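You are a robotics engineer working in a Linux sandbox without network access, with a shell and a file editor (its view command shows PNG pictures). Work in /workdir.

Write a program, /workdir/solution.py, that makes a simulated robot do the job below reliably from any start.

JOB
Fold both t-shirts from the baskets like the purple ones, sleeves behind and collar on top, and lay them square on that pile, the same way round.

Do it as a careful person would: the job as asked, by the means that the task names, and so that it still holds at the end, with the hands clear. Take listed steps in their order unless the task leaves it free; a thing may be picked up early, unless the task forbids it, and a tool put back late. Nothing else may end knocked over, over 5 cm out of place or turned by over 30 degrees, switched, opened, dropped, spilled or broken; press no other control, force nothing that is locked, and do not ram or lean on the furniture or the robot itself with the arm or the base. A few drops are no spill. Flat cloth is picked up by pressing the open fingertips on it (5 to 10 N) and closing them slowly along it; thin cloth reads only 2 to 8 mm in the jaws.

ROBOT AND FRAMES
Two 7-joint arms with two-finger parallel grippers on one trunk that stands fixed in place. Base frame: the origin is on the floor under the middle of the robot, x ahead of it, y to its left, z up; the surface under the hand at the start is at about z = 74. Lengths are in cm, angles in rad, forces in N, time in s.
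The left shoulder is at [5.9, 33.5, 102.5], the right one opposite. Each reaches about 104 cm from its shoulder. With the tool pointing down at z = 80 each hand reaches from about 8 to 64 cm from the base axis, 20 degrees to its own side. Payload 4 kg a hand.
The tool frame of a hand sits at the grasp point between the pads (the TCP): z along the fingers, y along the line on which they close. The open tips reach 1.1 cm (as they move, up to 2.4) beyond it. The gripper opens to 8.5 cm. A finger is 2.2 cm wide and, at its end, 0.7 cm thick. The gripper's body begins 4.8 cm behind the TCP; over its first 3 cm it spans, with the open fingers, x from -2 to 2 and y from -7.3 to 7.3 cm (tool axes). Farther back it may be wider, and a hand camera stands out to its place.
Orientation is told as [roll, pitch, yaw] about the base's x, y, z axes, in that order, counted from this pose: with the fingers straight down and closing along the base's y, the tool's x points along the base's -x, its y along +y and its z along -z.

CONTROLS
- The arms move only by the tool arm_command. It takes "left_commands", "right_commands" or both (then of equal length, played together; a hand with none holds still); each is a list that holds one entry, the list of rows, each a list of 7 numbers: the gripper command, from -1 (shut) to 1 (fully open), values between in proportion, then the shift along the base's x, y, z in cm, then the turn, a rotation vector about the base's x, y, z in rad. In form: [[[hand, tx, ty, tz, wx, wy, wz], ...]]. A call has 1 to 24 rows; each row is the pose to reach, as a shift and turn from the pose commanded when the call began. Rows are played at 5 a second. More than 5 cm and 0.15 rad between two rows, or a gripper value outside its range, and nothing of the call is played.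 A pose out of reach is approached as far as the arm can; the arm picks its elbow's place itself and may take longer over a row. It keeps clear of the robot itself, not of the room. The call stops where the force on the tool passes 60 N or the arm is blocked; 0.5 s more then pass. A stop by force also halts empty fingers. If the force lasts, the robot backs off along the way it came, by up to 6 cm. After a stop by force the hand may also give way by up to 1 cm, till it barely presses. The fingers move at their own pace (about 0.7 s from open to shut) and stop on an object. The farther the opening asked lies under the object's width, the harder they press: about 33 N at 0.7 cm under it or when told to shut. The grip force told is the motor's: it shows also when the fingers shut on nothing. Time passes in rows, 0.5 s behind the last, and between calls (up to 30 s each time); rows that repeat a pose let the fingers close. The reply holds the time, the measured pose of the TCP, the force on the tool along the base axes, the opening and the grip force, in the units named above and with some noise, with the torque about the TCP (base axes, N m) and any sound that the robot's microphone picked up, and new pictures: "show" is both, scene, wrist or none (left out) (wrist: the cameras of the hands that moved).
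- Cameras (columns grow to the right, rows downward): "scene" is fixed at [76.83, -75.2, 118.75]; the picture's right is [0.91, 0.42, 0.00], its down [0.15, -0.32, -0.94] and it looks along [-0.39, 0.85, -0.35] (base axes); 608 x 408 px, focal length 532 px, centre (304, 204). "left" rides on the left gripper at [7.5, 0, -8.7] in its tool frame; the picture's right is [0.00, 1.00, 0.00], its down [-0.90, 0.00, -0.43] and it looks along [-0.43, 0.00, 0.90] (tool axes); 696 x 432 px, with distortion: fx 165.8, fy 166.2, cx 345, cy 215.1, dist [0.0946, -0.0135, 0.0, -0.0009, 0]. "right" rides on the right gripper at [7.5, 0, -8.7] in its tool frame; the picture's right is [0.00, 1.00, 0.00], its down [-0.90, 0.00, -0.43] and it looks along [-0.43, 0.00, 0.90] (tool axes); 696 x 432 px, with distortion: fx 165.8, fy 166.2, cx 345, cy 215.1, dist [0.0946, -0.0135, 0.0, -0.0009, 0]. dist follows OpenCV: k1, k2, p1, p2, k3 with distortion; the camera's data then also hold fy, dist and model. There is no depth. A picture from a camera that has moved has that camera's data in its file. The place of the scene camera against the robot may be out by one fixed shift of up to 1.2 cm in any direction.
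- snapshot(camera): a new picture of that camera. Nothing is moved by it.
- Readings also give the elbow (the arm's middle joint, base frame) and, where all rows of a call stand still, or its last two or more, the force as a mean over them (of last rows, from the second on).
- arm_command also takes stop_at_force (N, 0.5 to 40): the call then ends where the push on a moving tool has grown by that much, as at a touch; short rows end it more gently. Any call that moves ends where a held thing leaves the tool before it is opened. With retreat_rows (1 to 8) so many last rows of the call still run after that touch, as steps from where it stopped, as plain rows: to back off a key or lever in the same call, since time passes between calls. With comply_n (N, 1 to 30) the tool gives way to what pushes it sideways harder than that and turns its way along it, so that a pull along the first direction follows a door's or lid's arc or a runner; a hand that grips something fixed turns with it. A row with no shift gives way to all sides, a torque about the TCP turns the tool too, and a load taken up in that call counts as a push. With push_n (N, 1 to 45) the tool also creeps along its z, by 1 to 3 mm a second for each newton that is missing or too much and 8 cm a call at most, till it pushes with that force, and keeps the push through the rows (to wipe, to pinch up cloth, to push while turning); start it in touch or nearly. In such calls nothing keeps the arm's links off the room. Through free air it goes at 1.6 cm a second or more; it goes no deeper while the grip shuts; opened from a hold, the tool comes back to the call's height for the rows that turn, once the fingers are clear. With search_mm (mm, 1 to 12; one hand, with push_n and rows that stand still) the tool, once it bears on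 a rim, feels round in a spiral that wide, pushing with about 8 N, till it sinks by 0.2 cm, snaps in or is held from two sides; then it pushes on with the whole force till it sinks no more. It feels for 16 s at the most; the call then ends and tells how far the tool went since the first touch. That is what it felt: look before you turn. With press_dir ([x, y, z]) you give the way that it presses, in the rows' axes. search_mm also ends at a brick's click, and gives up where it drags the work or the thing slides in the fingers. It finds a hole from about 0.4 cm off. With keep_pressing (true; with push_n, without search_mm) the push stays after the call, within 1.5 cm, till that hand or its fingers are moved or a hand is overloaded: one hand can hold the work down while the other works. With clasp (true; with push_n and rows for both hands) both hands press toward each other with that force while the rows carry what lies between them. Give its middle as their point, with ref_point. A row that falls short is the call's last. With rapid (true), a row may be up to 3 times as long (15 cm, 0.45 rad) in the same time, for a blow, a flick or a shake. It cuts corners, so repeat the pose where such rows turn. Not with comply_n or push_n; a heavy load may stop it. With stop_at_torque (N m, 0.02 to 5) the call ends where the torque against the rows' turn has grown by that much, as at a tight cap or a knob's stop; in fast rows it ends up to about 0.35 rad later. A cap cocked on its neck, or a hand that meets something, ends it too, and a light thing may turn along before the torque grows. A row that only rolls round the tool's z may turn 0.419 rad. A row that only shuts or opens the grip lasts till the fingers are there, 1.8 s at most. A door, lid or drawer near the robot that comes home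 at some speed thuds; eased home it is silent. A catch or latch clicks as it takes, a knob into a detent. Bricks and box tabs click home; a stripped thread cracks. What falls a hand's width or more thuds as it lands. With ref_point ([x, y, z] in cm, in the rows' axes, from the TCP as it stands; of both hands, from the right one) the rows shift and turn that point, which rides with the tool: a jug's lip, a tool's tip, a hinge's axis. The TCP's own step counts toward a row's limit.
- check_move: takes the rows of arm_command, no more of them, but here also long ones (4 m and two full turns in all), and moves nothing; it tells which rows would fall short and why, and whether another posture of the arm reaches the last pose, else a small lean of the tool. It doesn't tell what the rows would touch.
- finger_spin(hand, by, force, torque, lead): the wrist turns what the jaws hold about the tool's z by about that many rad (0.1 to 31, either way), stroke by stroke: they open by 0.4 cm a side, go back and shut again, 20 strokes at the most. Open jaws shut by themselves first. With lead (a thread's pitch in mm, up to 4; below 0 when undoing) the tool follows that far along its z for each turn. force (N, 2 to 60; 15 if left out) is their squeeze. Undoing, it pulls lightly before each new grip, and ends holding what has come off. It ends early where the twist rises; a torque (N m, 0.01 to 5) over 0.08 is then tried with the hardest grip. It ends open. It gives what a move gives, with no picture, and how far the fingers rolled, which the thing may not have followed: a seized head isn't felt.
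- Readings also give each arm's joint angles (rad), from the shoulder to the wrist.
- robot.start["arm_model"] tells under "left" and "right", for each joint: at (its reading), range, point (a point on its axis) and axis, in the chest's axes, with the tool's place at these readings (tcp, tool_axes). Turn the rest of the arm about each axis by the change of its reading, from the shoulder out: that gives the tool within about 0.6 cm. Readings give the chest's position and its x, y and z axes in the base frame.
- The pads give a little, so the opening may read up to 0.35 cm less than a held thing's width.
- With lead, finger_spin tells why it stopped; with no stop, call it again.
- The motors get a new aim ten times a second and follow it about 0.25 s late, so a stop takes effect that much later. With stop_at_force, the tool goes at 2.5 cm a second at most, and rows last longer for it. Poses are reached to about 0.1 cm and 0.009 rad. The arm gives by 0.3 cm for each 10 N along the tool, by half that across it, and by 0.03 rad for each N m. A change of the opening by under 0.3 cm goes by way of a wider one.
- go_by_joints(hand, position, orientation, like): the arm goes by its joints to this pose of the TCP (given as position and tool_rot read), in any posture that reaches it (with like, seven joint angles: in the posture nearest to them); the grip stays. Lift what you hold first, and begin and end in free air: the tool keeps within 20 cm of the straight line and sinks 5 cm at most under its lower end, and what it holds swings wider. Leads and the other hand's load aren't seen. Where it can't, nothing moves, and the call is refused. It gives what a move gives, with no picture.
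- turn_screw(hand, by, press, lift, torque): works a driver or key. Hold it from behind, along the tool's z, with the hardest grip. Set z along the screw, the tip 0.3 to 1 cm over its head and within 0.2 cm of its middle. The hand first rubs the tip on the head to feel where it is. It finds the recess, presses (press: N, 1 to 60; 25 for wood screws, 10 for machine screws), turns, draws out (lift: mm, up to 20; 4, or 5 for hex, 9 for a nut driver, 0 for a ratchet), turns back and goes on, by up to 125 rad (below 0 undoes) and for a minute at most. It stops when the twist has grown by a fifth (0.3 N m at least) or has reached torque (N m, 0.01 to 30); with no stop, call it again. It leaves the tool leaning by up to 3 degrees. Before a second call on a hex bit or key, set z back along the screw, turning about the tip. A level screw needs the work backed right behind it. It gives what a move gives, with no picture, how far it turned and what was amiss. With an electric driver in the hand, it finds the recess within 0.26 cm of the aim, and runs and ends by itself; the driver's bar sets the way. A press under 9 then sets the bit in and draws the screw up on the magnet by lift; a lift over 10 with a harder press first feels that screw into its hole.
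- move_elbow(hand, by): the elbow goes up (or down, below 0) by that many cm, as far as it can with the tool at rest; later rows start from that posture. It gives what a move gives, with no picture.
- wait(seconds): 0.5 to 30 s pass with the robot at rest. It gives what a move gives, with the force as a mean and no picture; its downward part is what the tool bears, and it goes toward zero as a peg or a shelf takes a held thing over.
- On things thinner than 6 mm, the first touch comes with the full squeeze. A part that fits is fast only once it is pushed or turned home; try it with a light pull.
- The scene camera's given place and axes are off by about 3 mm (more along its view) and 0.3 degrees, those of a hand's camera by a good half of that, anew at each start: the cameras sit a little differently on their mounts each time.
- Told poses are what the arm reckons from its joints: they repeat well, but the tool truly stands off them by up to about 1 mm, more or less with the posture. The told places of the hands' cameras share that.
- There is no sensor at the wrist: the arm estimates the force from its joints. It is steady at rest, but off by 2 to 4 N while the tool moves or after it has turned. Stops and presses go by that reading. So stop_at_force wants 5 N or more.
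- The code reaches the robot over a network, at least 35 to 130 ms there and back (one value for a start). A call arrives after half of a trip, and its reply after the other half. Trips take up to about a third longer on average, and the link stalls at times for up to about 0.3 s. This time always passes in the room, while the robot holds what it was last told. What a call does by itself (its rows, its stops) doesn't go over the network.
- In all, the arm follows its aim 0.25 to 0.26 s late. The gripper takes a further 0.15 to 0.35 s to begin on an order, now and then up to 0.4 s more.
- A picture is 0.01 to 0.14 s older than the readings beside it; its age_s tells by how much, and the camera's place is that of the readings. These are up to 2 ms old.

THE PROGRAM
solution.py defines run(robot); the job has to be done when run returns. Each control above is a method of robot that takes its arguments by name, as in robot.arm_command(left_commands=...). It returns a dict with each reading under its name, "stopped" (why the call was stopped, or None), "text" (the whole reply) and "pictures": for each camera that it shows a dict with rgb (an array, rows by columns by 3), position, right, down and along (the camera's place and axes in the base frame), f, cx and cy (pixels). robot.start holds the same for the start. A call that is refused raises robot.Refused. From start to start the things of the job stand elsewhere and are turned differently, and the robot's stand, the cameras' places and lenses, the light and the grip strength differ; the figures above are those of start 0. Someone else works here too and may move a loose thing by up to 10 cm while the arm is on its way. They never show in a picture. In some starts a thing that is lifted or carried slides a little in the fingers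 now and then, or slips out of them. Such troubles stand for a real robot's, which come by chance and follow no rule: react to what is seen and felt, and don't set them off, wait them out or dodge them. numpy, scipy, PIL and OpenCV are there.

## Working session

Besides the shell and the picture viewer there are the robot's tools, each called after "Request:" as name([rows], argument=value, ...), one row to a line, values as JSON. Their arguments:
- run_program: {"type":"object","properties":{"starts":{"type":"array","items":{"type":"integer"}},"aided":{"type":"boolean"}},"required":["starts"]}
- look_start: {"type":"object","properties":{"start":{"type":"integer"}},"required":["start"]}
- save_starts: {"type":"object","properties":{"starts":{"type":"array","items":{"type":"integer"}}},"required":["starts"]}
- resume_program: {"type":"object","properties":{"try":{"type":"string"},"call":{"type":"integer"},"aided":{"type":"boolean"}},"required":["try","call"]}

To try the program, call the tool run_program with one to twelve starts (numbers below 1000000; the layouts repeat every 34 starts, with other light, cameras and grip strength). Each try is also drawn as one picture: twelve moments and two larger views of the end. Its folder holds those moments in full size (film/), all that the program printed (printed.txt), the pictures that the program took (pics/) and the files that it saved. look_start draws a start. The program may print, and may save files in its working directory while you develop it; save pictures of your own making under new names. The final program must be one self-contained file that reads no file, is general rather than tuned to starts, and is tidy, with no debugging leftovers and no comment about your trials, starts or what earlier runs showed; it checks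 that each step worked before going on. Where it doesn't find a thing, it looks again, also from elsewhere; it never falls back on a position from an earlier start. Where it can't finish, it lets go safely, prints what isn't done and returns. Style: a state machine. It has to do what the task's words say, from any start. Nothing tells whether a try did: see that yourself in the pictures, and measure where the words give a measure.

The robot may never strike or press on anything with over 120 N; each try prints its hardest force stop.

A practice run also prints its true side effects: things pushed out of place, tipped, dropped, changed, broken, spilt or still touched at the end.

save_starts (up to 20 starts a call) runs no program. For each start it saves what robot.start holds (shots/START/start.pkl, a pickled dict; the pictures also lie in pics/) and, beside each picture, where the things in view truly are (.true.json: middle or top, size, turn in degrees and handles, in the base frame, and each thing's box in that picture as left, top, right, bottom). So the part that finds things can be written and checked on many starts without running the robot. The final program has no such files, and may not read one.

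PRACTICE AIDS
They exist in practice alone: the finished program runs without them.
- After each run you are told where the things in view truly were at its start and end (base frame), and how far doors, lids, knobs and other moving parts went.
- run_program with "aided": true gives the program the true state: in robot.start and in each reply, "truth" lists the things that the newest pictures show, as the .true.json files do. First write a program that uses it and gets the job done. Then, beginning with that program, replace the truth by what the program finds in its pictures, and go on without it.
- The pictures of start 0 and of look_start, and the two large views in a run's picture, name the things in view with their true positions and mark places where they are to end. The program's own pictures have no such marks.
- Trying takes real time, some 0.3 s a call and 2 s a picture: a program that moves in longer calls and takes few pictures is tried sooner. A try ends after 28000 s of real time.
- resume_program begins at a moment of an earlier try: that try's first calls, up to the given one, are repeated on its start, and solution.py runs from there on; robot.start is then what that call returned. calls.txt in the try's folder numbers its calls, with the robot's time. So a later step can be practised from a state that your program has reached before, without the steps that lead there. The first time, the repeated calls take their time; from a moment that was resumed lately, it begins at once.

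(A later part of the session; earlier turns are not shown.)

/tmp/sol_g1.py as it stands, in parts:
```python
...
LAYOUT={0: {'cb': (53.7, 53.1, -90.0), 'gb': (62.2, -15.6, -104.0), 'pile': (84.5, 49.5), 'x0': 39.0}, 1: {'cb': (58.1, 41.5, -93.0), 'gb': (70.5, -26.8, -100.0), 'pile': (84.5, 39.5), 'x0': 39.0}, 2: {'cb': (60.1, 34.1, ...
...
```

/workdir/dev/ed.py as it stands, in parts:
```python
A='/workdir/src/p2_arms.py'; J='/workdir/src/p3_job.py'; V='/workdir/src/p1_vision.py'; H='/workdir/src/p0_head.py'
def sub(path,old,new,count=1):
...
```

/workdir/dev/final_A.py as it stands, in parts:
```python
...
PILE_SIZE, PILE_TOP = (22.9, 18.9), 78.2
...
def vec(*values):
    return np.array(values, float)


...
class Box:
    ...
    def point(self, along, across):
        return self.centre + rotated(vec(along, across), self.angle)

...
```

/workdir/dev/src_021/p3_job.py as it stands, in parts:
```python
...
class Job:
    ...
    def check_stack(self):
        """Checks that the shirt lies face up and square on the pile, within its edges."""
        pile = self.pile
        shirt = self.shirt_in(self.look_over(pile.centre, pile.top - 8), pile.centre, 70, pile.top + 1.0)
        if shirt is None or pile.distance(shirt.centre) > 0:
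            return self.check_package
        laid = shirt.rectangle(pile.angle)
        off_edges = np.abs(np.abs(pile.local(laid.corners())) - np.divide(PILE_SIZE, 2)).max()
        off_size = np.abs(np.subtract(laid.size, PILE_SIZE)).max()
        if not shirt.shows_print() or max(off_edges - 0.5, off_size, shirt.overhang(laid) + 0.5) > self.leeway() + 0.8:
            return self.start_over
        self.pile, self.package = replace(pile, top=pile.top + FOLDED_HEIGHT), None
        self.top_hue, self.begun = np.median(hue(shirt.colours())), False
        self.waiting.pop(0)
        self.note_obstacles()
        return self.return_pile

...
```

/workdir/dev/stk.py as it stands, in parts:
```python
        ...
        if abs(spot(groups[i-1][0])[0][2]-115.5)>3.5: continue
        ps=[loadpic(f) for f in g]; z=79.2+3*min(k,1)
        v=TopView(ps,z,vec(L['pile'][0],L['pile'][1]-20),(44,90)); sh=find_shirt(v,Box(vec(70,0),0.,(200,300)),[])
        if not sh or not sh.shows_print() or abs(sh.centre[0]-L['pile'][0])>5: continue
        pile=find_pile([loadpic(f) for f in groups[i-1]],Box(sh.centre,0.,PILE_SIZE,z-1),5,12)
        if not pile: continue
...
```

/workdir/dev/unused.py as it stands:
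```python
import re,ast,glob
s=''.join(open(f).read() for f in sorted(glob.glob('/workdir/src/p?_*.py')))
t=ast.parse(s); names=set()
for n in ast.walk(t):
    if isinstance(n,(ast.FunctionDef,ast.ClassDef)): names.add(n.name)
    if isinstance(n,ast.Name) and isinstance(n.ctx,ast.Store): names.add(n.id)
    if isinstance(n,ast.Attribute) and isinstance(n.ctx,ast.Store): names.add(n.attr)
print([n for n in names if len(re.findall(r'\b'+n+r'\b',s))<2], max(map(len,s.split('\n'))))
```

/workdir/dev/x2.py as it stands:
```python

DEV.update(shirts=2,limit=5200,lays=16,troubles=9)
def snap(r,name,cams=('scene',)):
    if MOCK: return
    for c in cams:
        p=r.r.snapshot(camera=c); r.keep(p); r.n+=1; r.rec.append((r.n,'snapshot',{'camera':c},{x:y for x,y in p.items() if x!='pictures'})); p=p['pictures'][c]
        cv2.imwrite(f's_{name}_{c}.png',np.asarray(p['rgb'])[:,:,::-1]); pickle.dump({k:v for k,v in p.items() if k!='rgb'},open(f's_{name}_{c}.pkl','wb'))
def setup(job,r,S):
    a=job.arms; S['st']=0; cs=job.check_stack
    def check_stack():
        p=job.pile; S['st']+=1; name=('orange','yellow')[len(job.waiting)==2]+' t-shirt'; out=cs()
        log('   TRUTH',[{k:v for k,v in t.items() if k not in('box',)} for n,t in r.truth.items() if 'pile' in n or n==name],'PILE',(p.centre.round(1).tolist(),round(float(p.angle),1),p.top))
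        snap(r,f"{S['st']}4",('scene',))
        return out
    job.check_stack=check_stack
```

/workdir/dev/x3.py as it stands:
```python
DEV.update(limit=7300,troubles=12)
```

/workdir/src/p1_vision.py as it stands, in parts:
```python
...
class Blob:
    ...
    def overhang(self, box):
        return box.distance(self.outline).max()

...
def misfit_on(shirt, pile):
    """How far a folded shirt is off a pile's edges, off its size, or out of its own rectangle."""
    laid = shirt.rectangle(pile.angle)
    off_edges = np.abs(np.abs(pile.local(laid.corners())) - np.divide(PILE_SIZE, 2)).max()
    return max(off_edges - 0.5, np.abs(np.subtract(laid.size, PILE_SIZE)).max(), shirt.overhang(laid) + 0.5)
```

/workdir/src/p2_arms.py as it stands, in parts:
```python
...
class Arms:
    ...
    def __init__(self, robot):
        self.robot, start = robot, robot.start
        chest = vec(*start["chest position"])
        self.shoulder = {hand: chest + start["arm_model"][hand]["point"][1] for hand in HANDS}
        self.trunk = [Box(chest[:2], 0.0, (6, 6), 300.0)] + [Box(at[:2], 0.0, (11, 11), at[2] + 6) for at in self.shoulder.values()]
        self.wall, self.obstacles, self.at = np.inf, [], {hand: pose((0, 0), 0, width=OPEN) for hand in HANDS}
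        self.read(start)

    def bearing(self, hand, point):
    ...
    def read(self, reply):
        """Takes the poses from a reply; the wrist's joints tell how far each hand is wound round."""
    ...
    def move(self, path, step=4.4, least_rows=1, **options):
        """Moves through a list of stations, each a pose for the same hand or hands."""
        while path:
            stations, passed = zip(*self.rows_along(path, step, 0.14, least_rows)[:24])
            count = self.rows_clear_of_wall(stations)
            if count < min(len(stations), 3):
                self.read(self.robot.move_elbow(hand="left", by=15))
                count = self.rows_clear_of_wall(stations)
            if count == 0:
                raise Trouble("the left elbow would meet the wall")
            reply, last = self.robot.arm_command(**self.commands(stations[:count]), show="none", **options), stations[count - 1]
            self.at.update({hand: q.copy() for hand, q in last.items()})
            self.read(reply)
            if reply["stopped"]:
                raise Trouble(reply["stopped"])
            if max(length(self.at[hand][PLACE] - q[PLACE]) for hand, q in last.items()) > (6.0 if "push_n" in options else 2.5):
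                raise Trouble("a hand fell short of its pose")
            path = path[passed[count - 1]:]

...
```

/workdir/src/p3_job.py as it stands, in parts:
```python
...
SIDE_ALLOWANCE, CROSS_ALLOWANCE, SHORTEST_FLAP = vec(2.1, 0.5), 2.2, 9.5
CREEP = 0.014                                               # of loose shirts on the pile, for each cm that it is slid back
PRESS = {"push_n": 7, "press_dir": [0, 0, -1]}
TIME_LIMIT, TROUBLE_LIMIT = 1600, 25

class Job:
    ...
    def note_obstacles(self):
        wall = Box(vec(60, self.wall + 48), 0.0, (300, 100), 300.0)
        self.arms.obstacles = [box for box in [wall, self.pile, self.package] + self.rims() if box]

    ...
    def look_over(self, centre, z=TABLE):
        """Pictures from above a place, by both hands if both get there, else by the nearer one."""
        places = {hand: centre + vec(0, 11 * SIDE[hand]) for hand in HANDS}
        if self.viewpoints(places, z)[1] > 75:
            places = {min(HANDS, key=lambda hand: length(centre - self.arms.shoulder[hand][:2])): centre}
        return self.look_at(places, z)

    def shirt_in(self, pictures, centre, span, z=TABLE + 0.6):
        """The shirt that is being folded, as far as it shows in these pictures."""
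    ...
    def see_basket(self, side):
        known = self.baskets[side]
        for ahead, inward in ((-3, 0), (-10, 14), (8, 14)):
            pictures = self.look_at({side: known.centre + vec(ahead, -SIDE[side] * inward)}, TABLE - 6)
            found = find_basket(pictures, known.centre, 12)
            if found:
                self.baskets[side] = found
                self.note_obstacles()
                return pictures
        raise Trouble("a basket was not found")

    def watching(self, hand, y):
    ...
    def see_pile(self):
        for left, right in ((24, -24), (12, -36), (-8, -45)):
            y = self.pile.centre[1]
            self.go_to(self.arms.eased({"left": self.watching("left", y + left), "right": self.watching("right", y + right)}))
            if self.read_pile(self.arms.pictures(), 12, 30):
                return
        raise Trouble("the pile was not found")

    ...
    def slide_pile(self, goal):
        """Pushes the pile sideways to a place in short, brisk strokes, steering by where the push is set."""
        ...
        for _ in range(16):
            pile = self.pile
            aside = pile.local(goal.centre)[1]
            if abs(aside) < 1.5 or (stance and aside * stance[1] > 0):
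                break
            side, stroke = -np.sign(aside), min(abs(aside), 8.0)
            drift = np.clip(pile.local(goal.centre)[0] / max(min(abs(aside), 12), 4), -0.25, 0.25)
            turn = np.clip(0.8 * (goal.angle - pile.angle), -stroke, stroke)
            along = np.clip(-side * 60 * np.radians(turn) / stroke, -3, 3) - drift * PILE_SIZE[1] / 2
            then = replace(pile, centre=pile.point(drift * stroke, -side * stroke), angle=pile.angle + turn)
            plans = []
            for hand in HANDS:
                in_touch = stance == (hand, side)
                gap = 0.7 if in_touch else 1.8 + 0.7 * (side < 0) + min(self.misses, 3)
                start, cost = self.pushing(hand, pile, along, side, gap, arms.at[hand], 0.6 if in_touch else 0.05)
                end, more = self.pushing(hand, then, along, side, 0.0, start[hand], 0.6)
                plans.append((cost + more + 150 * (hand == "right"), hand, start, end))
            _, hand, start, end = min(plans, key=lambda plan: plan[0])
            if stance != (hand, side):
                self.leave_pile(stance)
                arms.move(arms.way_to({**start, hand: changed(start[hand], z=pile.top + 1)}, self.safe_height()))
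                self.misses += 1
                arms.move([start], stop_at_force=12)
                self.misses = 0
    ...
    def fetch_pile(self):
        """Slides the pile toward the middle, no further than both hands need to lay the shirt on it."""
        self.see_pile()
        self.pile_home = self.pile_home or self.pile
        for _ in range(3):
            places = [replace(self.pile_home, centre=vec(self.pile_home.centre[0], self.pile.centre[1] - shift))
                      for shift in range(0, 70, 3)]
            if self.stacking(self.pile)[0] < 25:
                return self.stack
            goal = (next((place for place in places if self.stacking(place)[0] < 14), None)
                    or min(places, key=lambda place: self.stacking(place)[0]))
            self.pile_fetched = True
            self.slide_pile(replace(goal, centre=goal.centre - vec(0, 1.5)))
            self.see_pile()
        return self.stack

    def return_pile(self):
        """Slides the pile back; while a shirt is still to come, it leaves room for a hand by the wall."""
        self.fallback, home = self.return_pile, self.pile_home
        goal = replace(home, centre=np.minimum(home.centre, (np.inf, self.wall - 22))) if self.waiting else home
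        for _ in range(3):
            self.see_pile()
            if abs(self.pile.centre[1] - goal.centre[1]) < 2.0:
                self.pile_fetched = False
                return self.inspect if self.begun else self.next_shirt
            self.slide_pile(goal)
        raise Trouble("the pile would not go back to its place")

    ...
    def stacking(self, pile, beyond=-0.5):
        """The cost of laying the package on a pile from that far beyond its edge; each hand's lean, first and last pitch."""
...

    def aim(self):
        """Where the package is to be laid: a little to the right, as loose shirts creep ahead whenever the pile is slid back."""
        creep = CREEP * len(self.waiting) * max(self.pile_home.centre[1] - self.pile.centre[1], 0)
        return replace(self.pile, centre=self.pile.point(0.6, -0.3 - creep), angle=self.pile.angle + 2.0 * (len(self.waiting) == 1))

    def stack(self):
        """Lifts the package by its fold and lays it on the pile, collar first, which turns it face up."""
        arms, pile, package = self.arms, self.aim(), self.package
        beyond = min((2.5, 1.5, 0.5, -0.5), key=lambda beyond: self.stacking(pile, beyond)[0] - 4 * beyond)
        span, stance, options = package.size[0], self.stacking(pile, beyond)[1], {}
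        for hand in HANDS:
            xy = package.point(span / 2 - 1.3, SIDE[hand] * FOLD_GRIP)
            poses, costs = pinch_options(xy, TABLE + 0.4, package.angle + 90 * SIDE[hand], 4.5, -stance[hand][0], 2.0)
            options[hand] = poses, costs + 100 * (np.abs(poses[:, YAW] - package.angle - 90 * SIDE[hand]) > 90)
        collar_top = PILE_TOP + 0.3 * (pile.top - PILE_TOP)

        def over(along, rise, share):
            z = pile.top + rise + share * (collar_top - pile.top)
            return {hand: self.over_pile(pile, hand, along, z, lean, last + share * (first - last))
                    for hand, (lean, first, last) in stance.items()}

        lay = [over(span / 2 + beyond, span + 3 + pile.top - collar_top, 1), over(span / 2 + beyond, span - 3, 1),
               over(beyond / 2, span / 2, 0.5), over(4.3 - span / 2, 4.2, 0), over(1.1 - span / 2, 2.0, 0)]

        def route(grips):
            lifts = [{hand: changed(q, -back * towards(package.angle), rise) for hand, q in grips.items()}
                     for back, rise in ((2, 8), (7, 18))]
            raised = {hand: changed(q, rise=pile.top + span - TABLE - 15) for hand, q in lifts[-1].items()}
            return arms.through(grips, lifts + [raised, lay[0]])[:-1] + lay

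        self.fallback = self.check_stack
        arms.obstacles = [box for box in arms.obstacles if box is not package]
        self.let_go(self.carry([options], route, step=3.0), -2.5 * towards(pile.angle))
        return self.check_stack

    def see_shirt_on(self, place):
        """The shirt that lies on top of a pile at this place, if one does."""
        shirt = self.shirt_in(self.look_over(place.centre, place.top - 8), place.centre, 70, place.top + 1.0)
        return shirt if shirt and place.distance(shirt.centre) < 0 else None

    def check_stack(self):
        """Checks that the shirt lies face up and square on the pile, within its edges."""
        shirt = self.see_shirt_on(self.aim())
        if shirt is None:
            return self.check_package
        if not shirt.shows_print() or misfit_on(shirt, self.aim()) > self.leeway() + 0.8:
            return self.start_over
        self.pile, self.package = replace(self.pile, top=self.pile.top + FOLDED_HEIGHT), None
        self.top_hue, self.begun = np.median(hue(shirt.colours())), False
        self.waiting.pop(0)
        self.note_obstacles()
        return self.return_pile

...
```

View /workdir/view/a.jpg

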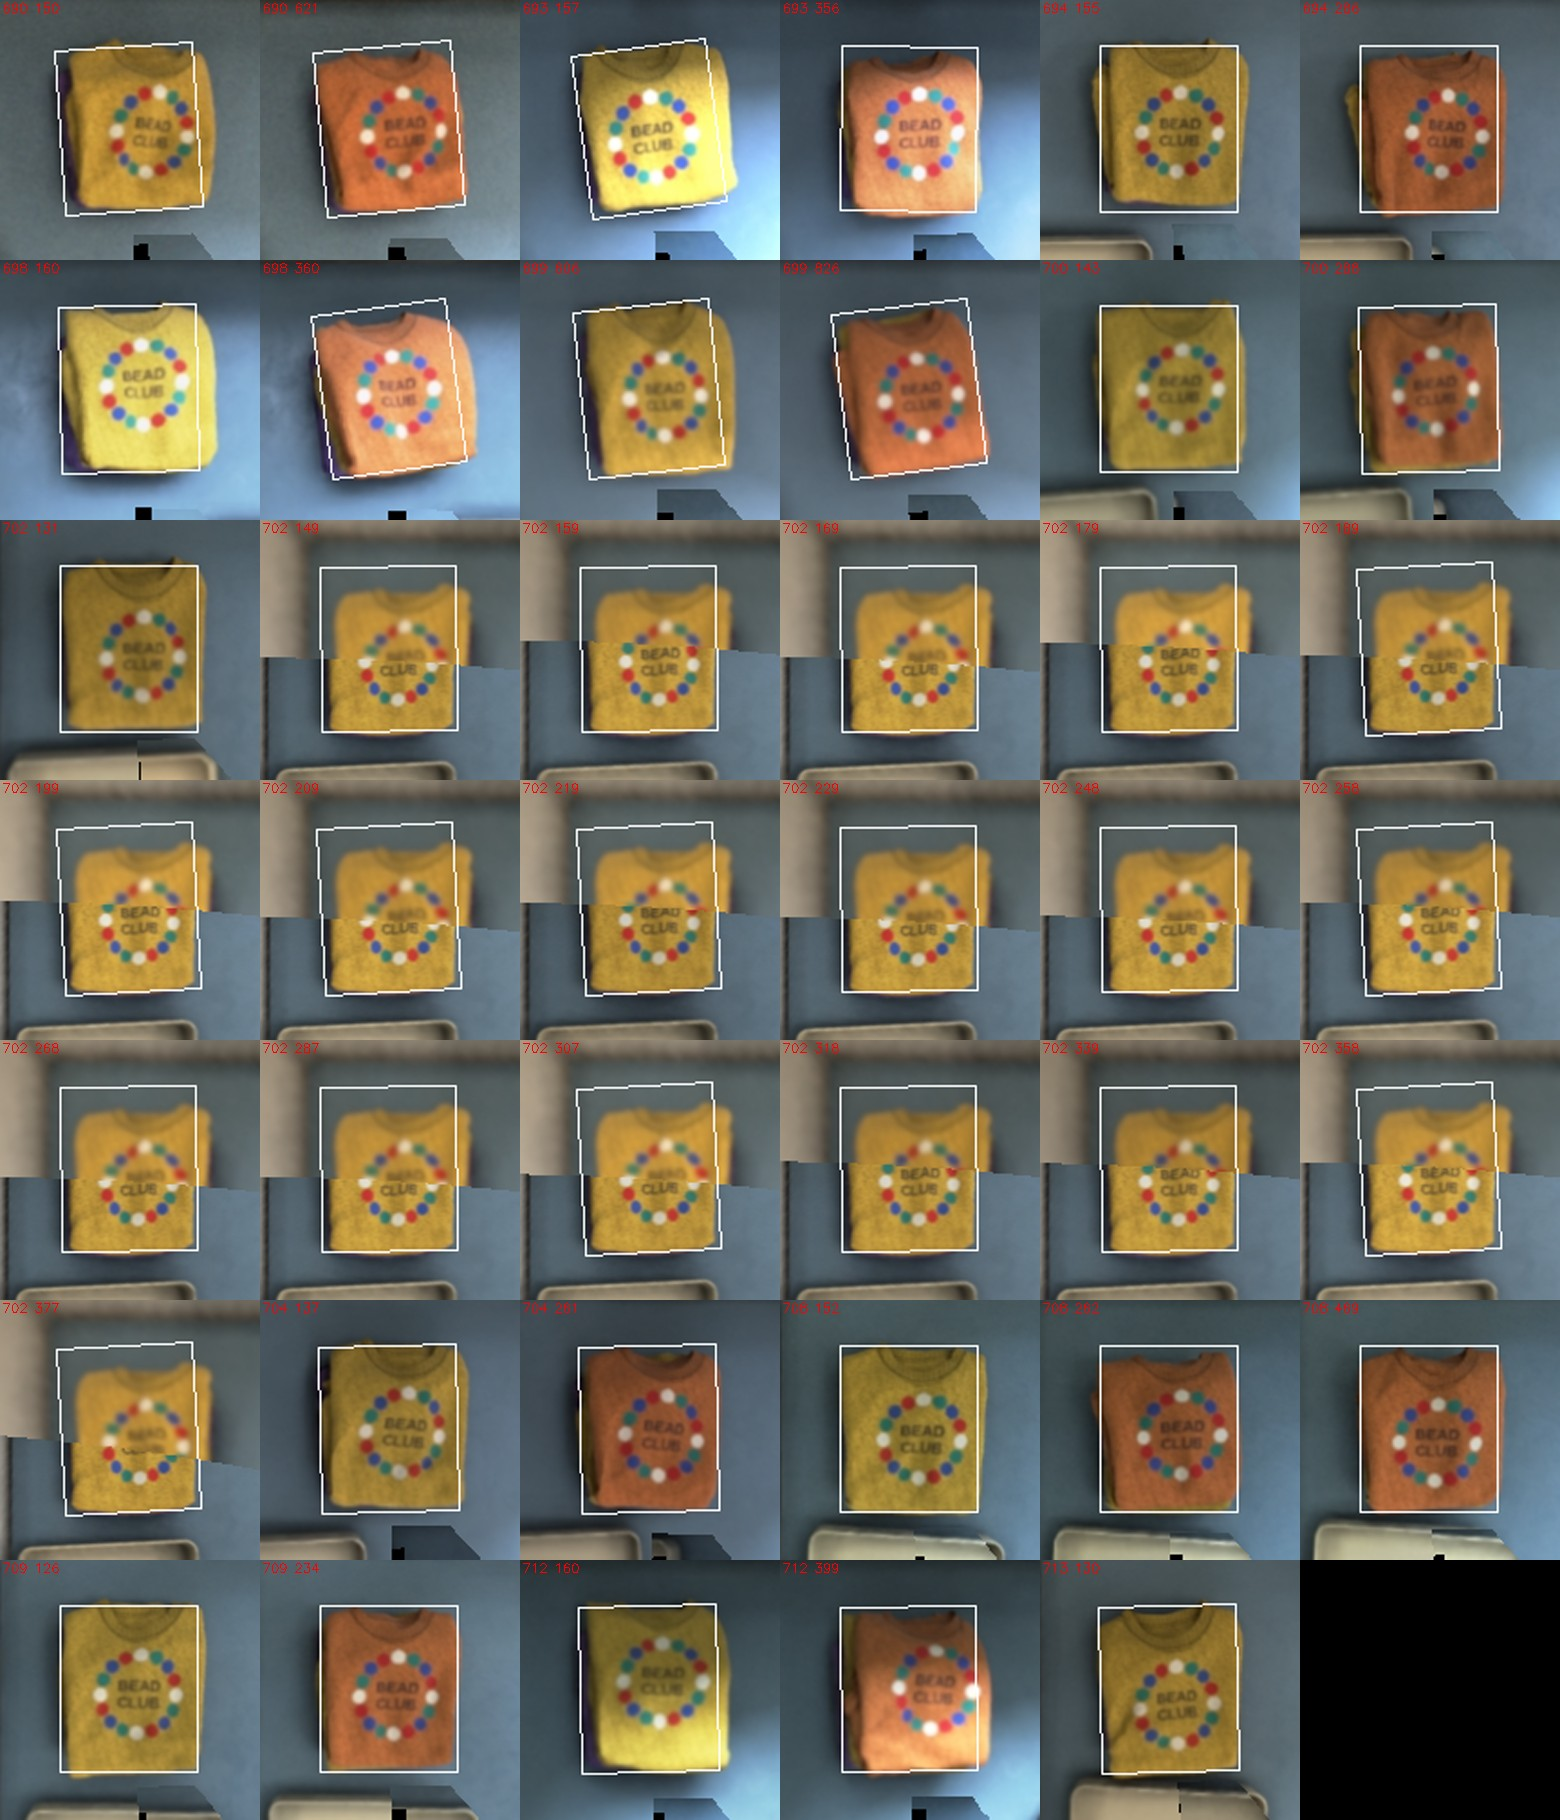

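```bash
cd /workdir; cp -r src dev/src_027; python3 - <<'EOF'
def sub(path,a,b):
    s=open(path).read(); assert s.count(a)==1,(s.count(a),a); open(path,'w').write(s.replace(a,b))
J,A,V='src/p3_job.py','src/p2_arms.py','src/p1_vision.py'
sub(J,'''CREEP = 0.014                                               # of loose shirts on the pile, for each cm that it is slid back
''','''LAYING_LEAD = (0.4, -0.3)                                   # a shirt that is laid on the pile settles this far short
''')
sub(J,"TIME_LIMIT, TROUBLE_LIMIT = 1600, 25","TIME_LIMIT, TROUBLE_LIMIT = 1700, 25")
s=open(J).read(); i=s.index('    def aim(self):'); j=s.index('    def stack(self):'); open(J,'w').write(s[:i]+s[j:])
sub(J,"arms, pile, package = self.arms, self.aim(), self.package","arms, package, pile = self.arms, self.package, replace(self.pile, centre=self.pile.point(*LAYING_LEAD))")
sub(J,'''        shirt = self.shirt_in(self.look_over(place.centre, place.top - 8), place.centre, 70, place.top + 1.0)
''','''        outline_height = (PILE_TOP + place.top) / 2 + 1.0
        shirt = self.shirt_in(self.look_over(place.centre, place.top - 8), place.centre, 70, outline_height)
''')
sub(J,"shirt = self.see_shirt_on(self.aim())","shirt = self.see_shirt_on(self.pile)")
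sub(J,"misfit_on(shirt, self.aim()) >","misfit_on(shirt, self.pile) >")
sub(J,'''        self.note_obstacles()
        return self.return_pile

    # ------------------------------------------------------------ ending''','''        self.note_obstacles()
        return self.return_pile if self.pile_fetched else self.next_shirt

    # ------------------------------------------------------------ ending''')
s=open(J).read(); i=s.index('        for _ in range(3):\n            places = [replace(self.pile_home'); j=s.index('    def return_pile')
open(J,'w').write(s[:i]+'''        for _ in range(5):
            cost = self.stacking(self.pile)[0]
            if cost < 25:
                break
            places = [replace(self.pile_home, centre=vec(self.pile_home.centre[0], self.pile.centre[1] - shift))
                      for shift in range(3, 70, 3)]
            costs = np.array([self.stacking(place)[0] for place in places])
            if cost < costs.min() + 25:
                break
            goal = places[np.argmax(costs < max(14, costs.min() + 3))]
            self.pile_fetched = True
            self.slide_pile(replace(goal, centre=goal.centre - vec(0, 1.5)))
            self.see_pile()
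        return self.stack

'''+s[j:])
sub(J,"-3, 3) - drift * PILE_SIZE[1] / 2","-3, 3) - drift * PILE_SIZE[1] / 2 + 0.4 * (side > 0)")
sub(J,"0.0, start[hand], 0.6)","0.0, start[hand], 0.6 + 2 * arms.wall_stops)")
sub(A,'''        self.read(start)
''','''        self.wall_stops = 0
        self.read(start)
''')
sub(A,'''            if count == 0:
''','''            if count == 0:
                self.wall_stops += 1
''')
sub(V,"    return max(off_edges - 0.5, np.abs(np.subtract(laid.size, PILE_SIZE)).max(), shirt.overhang(laid) + 0.5)",
"    off_size = np.abs(np.subtract(laid.size, PILE_SIZE)).max()\n    return max(off_edges - 0.5, shirt.overhang(pile), off_size, shirt.overhang(laid) + 0.5)")
EOF
python3 /tmp/e702.py 2>&1 | sed -n '1,/-----/p' | cut -c1-220 | tail -22
sed -i 's/z=79.2+3\*min(k,1)/z=79.2+1.5*min(k,1)/; s/Box(sh.centre,0.,PILE_SIZE,z-1)/Box(sh.centre,0.,PILE_SIZE,78.2+3*min(k,1))/' dev/stk.py
export OMP_NUM_THREADS=1; python3 dev/stk.py 027 a 690 693 694 698 699 700 > /tmp/s1.txt & python3 dev/stk.py 027 b 704 708 709 712 713 > /tmp/s2.txt; wait; cut -c1-100 /tmp/s1.txt /tmp/s2.txt
for d in $(ls -d runs/0* | cut -c1-8 | uniq | tail -14); do n=$(ls -d ${d}_* | wc -l); t=$(for f in ${d}_*/calls.txt; do tail -1 $f | awk '{printf "%d ", $2}'; done); echo $d $n $(stat -c %y $(ls ${d}_*/calls.txt | head -1) | cut -c12-19) $t; done
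```

```text
  move [array([ 43.7,  37.4, 104.8,   4.6,  -8.9, -43.7,   8.5]), array([ 43.4,  39.2, 104. ,   5.7, -11.1,  -9.6,   8.5])] elbow [11.1, 36.1, 144.1] [-0.451, 0.142, -0.106, 1.673, -0.208, 1.303, 0.566]
  move [array([ 69.4,  47.2,  88.2,   7.5,   2.8, -73.5,   0. ]), array([ 69.4,  47.2,  82.2,   9. ,   0.2, -73.5,   0. ])] elbow [36.2, 44.8, 129.3] [-0.355, 0.882, -0.241, 1.184, 0.194, 0.942, 1.394]
  move [array([ 69.4,  47.2,  74.6,   9. ,   0.2, -73.5,   0. ])] elbow [38.7, 45.4, 125.9] [-0.348, 0.984, -0.221, 1.238, 0.214, 0.787, 1.381]
  move [array([ 69.4,  47.2,  74.6,   9. ,   0.2, -73.5,   0. ]), array([ 69.5,  42.8,  75. ,  30.2,  -8.2, -88.5,   0. ])] elbow [36.7, 42.4, 129.7] [-0.28, 0.866, 0.008, 1.611, -0.707, 0.349, 2.394]
T the left elbow would meet the wall
  move [None, None] elbow [36.7, 42.4, 129.7] [-0.28, 0.866, 0.008, 1.611, -0.707, 0.349, 2.394]
  move [None, None] elbow [36.7, 42.4, 129.7] [-0.28, 0.866, 0.008, 1.611, -0.707, 0.349, 2.394]
  move [array([ 41.6,   5.6,  85.6,   7.8,  -7.8, -84.7,   0. ]), array([ 34. ,  11.6,  76. ,   0. ,   0. , -84.7,   0. ])] elbow [21.7, 16.6, 137.9] [0.831, 0.568, 0.246, 2.166, -0.313, 0.441, 1.142]
  move [array([ 34. ,  11.5,  77.5,   0. ,  -0.1, -84.8,   3.5]), array([ 34. ,  11.5,  83.5,   0. ,  -0.1, -84.8,   3.5])] elbow [16.3, 20.4, 141.3] [0.92, 0.391, 0.352, 2.098, -0.21, 0.685, 1.05]
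  move [array([ 41. ,  32.3, 100. ,  -0.9, -11.3, -28.4,   7.2]), array([ 43.4,  39.2, 104. ,   5.7, -11.1,  -9.6,   8.5])] elbow [13.3, 30.9, 143.9] [0.385, 0.17, 0.888, 1.697, -0.358, 1.356, 0.744]
  move [array([ 69.4,  47.2,  88.2,   7.5,   2.8, -73.5,   0. ]), array([ 69.4,  47.2,  82.2,   9. ,   0.2, -73.5,   0. ])] elbow [36.2, 44.4, 129.4] [-0.344, 0.88, -0.217, 1.185, 0.17, 0.94, 1.41]
  move [array([ 69.4,  47.2,  74.6,   9. ,   0.2, -73.5,   0. ])] elbow [38.8, 45.1, 126.0] [-0.337, 0.981, -0.199, 1.239, 0.188, 0.784, 1.398]
  move [array([ 69.4,  47.2,  74.6,   9. ,   0.2, -73.5,   0. ]), array([ 69.5,  42.8,  74.6,   3.2,  -5.9, -73.5,   0. ])] elbow [40.4, 45.1, 123.4] [-0.323, 1.054, -0.253, 1.073, 0.128, 0.999, 1.414]
  move [array([ 69.5,  44. ,  74.6,   3.1,  -5.9, -73.5,   0. ]), array([ 69.5,  44. ,  88.2,   3.1,  -2.9, -73.5,   0. ])] elbow [37.8, 39.3, 129.2] [-0.18, 0.88, 0.064, 0.941, -0.116, 1.281, 1.532]
  move [array([ 52.1,  40.8,  98.7,   4.3,  -6.1, -34.5,   5.7]), array([ 43.5,  39.2, 104. ,   4.9,  -7.8, -15.1,   8.5])] elbow [11.6, 34.0, 144.2] [-0.079, 0.131, 0.261, 1.676, -0.197, 1.307, 0.649]
<bound method Job.next_shirt of <__main__.Job object at 0x7fb635990050>>
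{'call 21: move_elbow', 'call 7: move_elbow', 'call 9: move_elbow', 'call 5: move_elbow'} {}
[49.83, 40.28, 115.94]
[50.27, 40.56, 115.54]
[49.75, 40.49, 115.91]
[50.33, 40.48, 115.62]
-----
690 150 off (+0.1,-1.6) ang -1.9 pile +4.0 size 22.6x19.8 over 0.8 pileover 2.7 misfit 2.7 corner ga
690 621 off (-0.1,-0.9) ang +5.0 pile +3.0 size 22.5x20.3 over 0.9 pileover 1.9 misfit 2.1 corner ga
693 157 off (+0.4,-1.0) ang -1.9 pile +7.5 size 21.6x19.4 over 0.7 pileover 1.9 misfit 1.9 corner ga
693 356 off (-0.9,-0.8) ang +4.0 pile +0.5 size 22.4x19.3 over 0.7 pileover 1.3 misfit 1.4 corner ga
694 155 off (+0.7,+0.1) ang +0.2 pile +0.0 size 22.0x19.8 over 0.8 pileover 1.3 misfit 1.3 corner ga
694 286 off (-0.3,+0.2) ang +0.8 pile +0.0 size 22.1x20.3 over 1.1 pileover 1.8 misfit 1.8 corner ga
698 160 off (-0.2,-1.3) ang +2.5 pile +1.5 size 22.8x19.8 over 0.9 pileover 2.1 misfit 2.1 corner ga
698 360 off (-0.6,-1.1) ang -0.2 pile +7.0 size 22.0x20.7 over 1.0 pileover 2.9 misfit 2.9 corner ga
699 606 off (-0.4,-1.3) ang -3.6 pile +6.0 size 23.1x18.5 over 1.0 pileover 2.5 misfit 2.5 corner ga
699 826 off (-0.9,-0.6) ang +2.8 pile +7.0 size 22.1x19.4 over 0.9 pileover 1.1 misfit 1.4 corner ga
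700 143 off (+0.3,-0.1) ang +1.8 pile +0.0 size 22.4x19.9 over 0.7 pileover 1.1 misfit 1.2 corner ga
700 288 off (-0.2,-0.5) ang +1.9 pile +1.5 size 22.8x20.1 over 0.7 pileover 1.2 misfit 1.2 corner ga
704 137 off (+0.1,-0.8) ang -3.9 pile +1.5 size 21.9x19.7 over 0.5 pileover 1.7 misfit 1.7 corner ga
704 261 off (-0.5,-0.5) ang -2.2 pile +2.0 size 21.8x20.0 over 1.0 pileover 1.6 misfit 1.6 corner ga
708 152 off (-0.3,-0.5) ang -1.9 pile +0.0 size 22.5x19.2 over 0.8 pileover 1.2 misfit 1.3 corner ga
708 262 off (-0.1,-0.6) ang +3.5 pile +0.0 size 22.5x20.0 over 1.1 pileover 1.4 misfit 1.6 corner ga
708 469 off (-0.2,-0.5) ang -0.3 pile +0.0 size 22.3x20.8 over 0.8 pileover 1.7 misfit 1.9 corner ga
709 126 off (-0.2,-0.3) ang -1.7 pile +0.0 size 23.4x19.5 over 0.4 pileover 1.1 misfit 1.1 corner ga
709 234 off (-0.8,-0.4) ang -1.8 pile +0.5 size 22.4x20.1 over 0.7 pileover 1.6 misfit 1.6 corner ga
712 160 off (-0.4,-1.3) ang +1.6 pile +1.5 size 22.6x19.0 over 0.8 pileover 1.9 misfit 1.9 corner ga
712 399 off (-0.7,-1.1) ang -0.5 pile +1.0 size 22.0x19.8 over 0.6 pileover 2.1 misfit 2.1 corner ga
713 130 off (-0.7,+0.1) ang +0.7 pile +1.5 size 22.6x18.8 over 1.1 pileover 0.7 misfit 1.6 corner ga
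runs/014 8 00:00:00 14 13 95 61 13 97 22 66
runs/015 12 00:00:00 444 334 65 287 353 309 78 337 98 335 281 61
runs/016 12 00:00:00 280 255 234 364 331 220 326 316 282 262 315 239
runs/017 12 00:00:00 557 577 498 555 537 486 527 546 602 569 593 548
runs/018 1 00:00:00 255
runs/019 1 00:00:00 267
runs/020 12 00:00:00 954 683 533 1078 671 596 546 695 930 519 797 1037
runs/021 12 00:00:00 739 717 705 810 819 533 670 829 761 760 745 721
runs/022 1 00:00:00 340
runs/023 1 00:00:00 344
runs/024 1 00:00:00 328
runs/025 1 00:00:00 385
runs/026 1 00:00:00 430
runs/027 12 00:00:00 1508 781 638 801 1834 652 673 566 1066 545 872 547
```

```bash
cd /workdir; grep -n "aim" dev/e9.py dev/x2.py dev/x3.py dev/hook.py | head; dev/mk.sh e9.py x2.py x3.py; timeout 400 dev/mockall.sh 18 19 22 32; cat src/p?_*.py > solution.py; python3 dev/unused.py; awk 'length>132{print FILENAME": "FNR": "length}' solution.py; python3 -c "import ast;ast.parse(open('/workdir/solution.py').read())"; grep -c "hook\|LAYOUT" solution.py; diff dev/final_A.py solution.py
```

```text
19 t 406 calls 182 j2 {} gbj 14 [] wall {}
18 t 404 calls 185 j2 {} gbj 13 [] wall {}
22 t 320 calls 137 j2 {16: -0.03} gbj 5 ['call 103: arms close 1'] wall {}
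32 t 405 calls 183 j2 {} gbj 13 [] wall {}
['run'] 132
0
416c416,417
<     return max(off_edges - 0.5, np.abs(np.subtract(laid.size, PILE_SIZE)).max(), shirt.overhang(laid) + 0.5)
---
>     off_size = np.abs(np.subtract(laid.size, PILE_SIZE)).max()
>     return max(off_edges - 0.5, shirt.overhang(pile), off_size, shirt.overhang(laid) + 0.5)
534a536
>         self.wall_stops = 0
646a649
>                 self.wall_stops += 1
733c736
< CREEP = 0.014                                               # of loose shirts on the pile, for each cm that it is slid back
---
> LAYING_LEAD = (0.4, -0.3)                                   # a shirt that is laid on the pile settles this far short
735c738
< TIME_LIMIT, TROUBLE_LIMIT = 1600, 25
---
> TIME_LIMIT, TROUBLE_LIMIT = 1700, 25
1235c1238
<             along = np.clip(-side * 60 * np.radians(turn) / stroke, -3, 3) - drift * PILE_SIZE[1] / 2
---
>             along = np.clip(-side * 60 * np.radians(turn) / stroke, -3, 3) - drift * PILE_SIZE[1] / 2 + 0.4 * (side > 0)
1242c1245
<                 end, more = self.pushing(hand, then, along, side, 0.0, start[hand], 0.6)
---
>                 end, more = self.pushing(hand, then, along, side, 0.0, start[hand], 0.6 + 2 * arms.wall_stops)
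1270c1273,1276
<         for _ in range(3):
---
>         for _ in range(5):
>             cost = self.stacking(self.pile)[0]
>             if cost < 25:
>                 break
1272,1276c1278,1282
<                       for shift in range(0, 70, 3)]
<             if self.stacking(self.pile)[0] < 25:
<                 return self.stack
<             goal = (next((place for place in places if self.stacking(place)[0] < 14), None)
<                     or min(places, key=lambda place: self.stacking(place)[0]))
---
>                       for shift in range(3, 70, 3)]
>             costs = np.array([self.stacking(place)[0] for place in places])
>             if cost < costs.min() + 25:
>                 break
>             goal = places[np.argmax(costs < max(14, costs.min() + 3))]
1328,1332d1333
<     def aim(self):
<         """Where the package is to be laid: a little to the right, as loose shirts creep ahead whenever the pile is slid back."""
<         creep = CREEP * len(self.waiting) * max(self.pile_home.centre[1] - self.pile.centre[1], 0)
<         return replace(self.pile, centre=self.pile.point(0.6, -0.3 - creep), angle=self.pile.angle + 2.0 * (len(self.waiting) == 1))
< 
1335c1336
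<         arms, pile, package = self.arms, self.aim(), self.package
---
>         arms, package, pile = self.arms, self.package, replace(self.pile, centre=self.pile.point(*LAYING_LEAD))
1365c1366,1367
<         shirt = self.shirt_in(self.look_over(place.centre, place.top - 8), place.centre, 70, place.top + 1.0)
---
>         outline_height = (PILE_TOP + place.top) / 2 + 1.0
>         shirt = self.shirt_in(self.look_over(place.centre, place.top - 8), place.centre, 70, outline_height)
1370c1372
<         shirt = self.see_shirt_on(self.aim())
---
>         shirt = self.see_shirt_on(self.pile)
1373c1375
<         if not shirt.shows_print() or misfit_on(shirt, self.aim()) > self.leeway() + 0.8:
---
>         if not shirt.shows_print() or misfit_on(shirt, self.pile) > self.leeway() + 0.8:
1379c1381
<         return self.return_pile
---
>         return self.return_pile if self.pile_fetched else self.next_shirt
```

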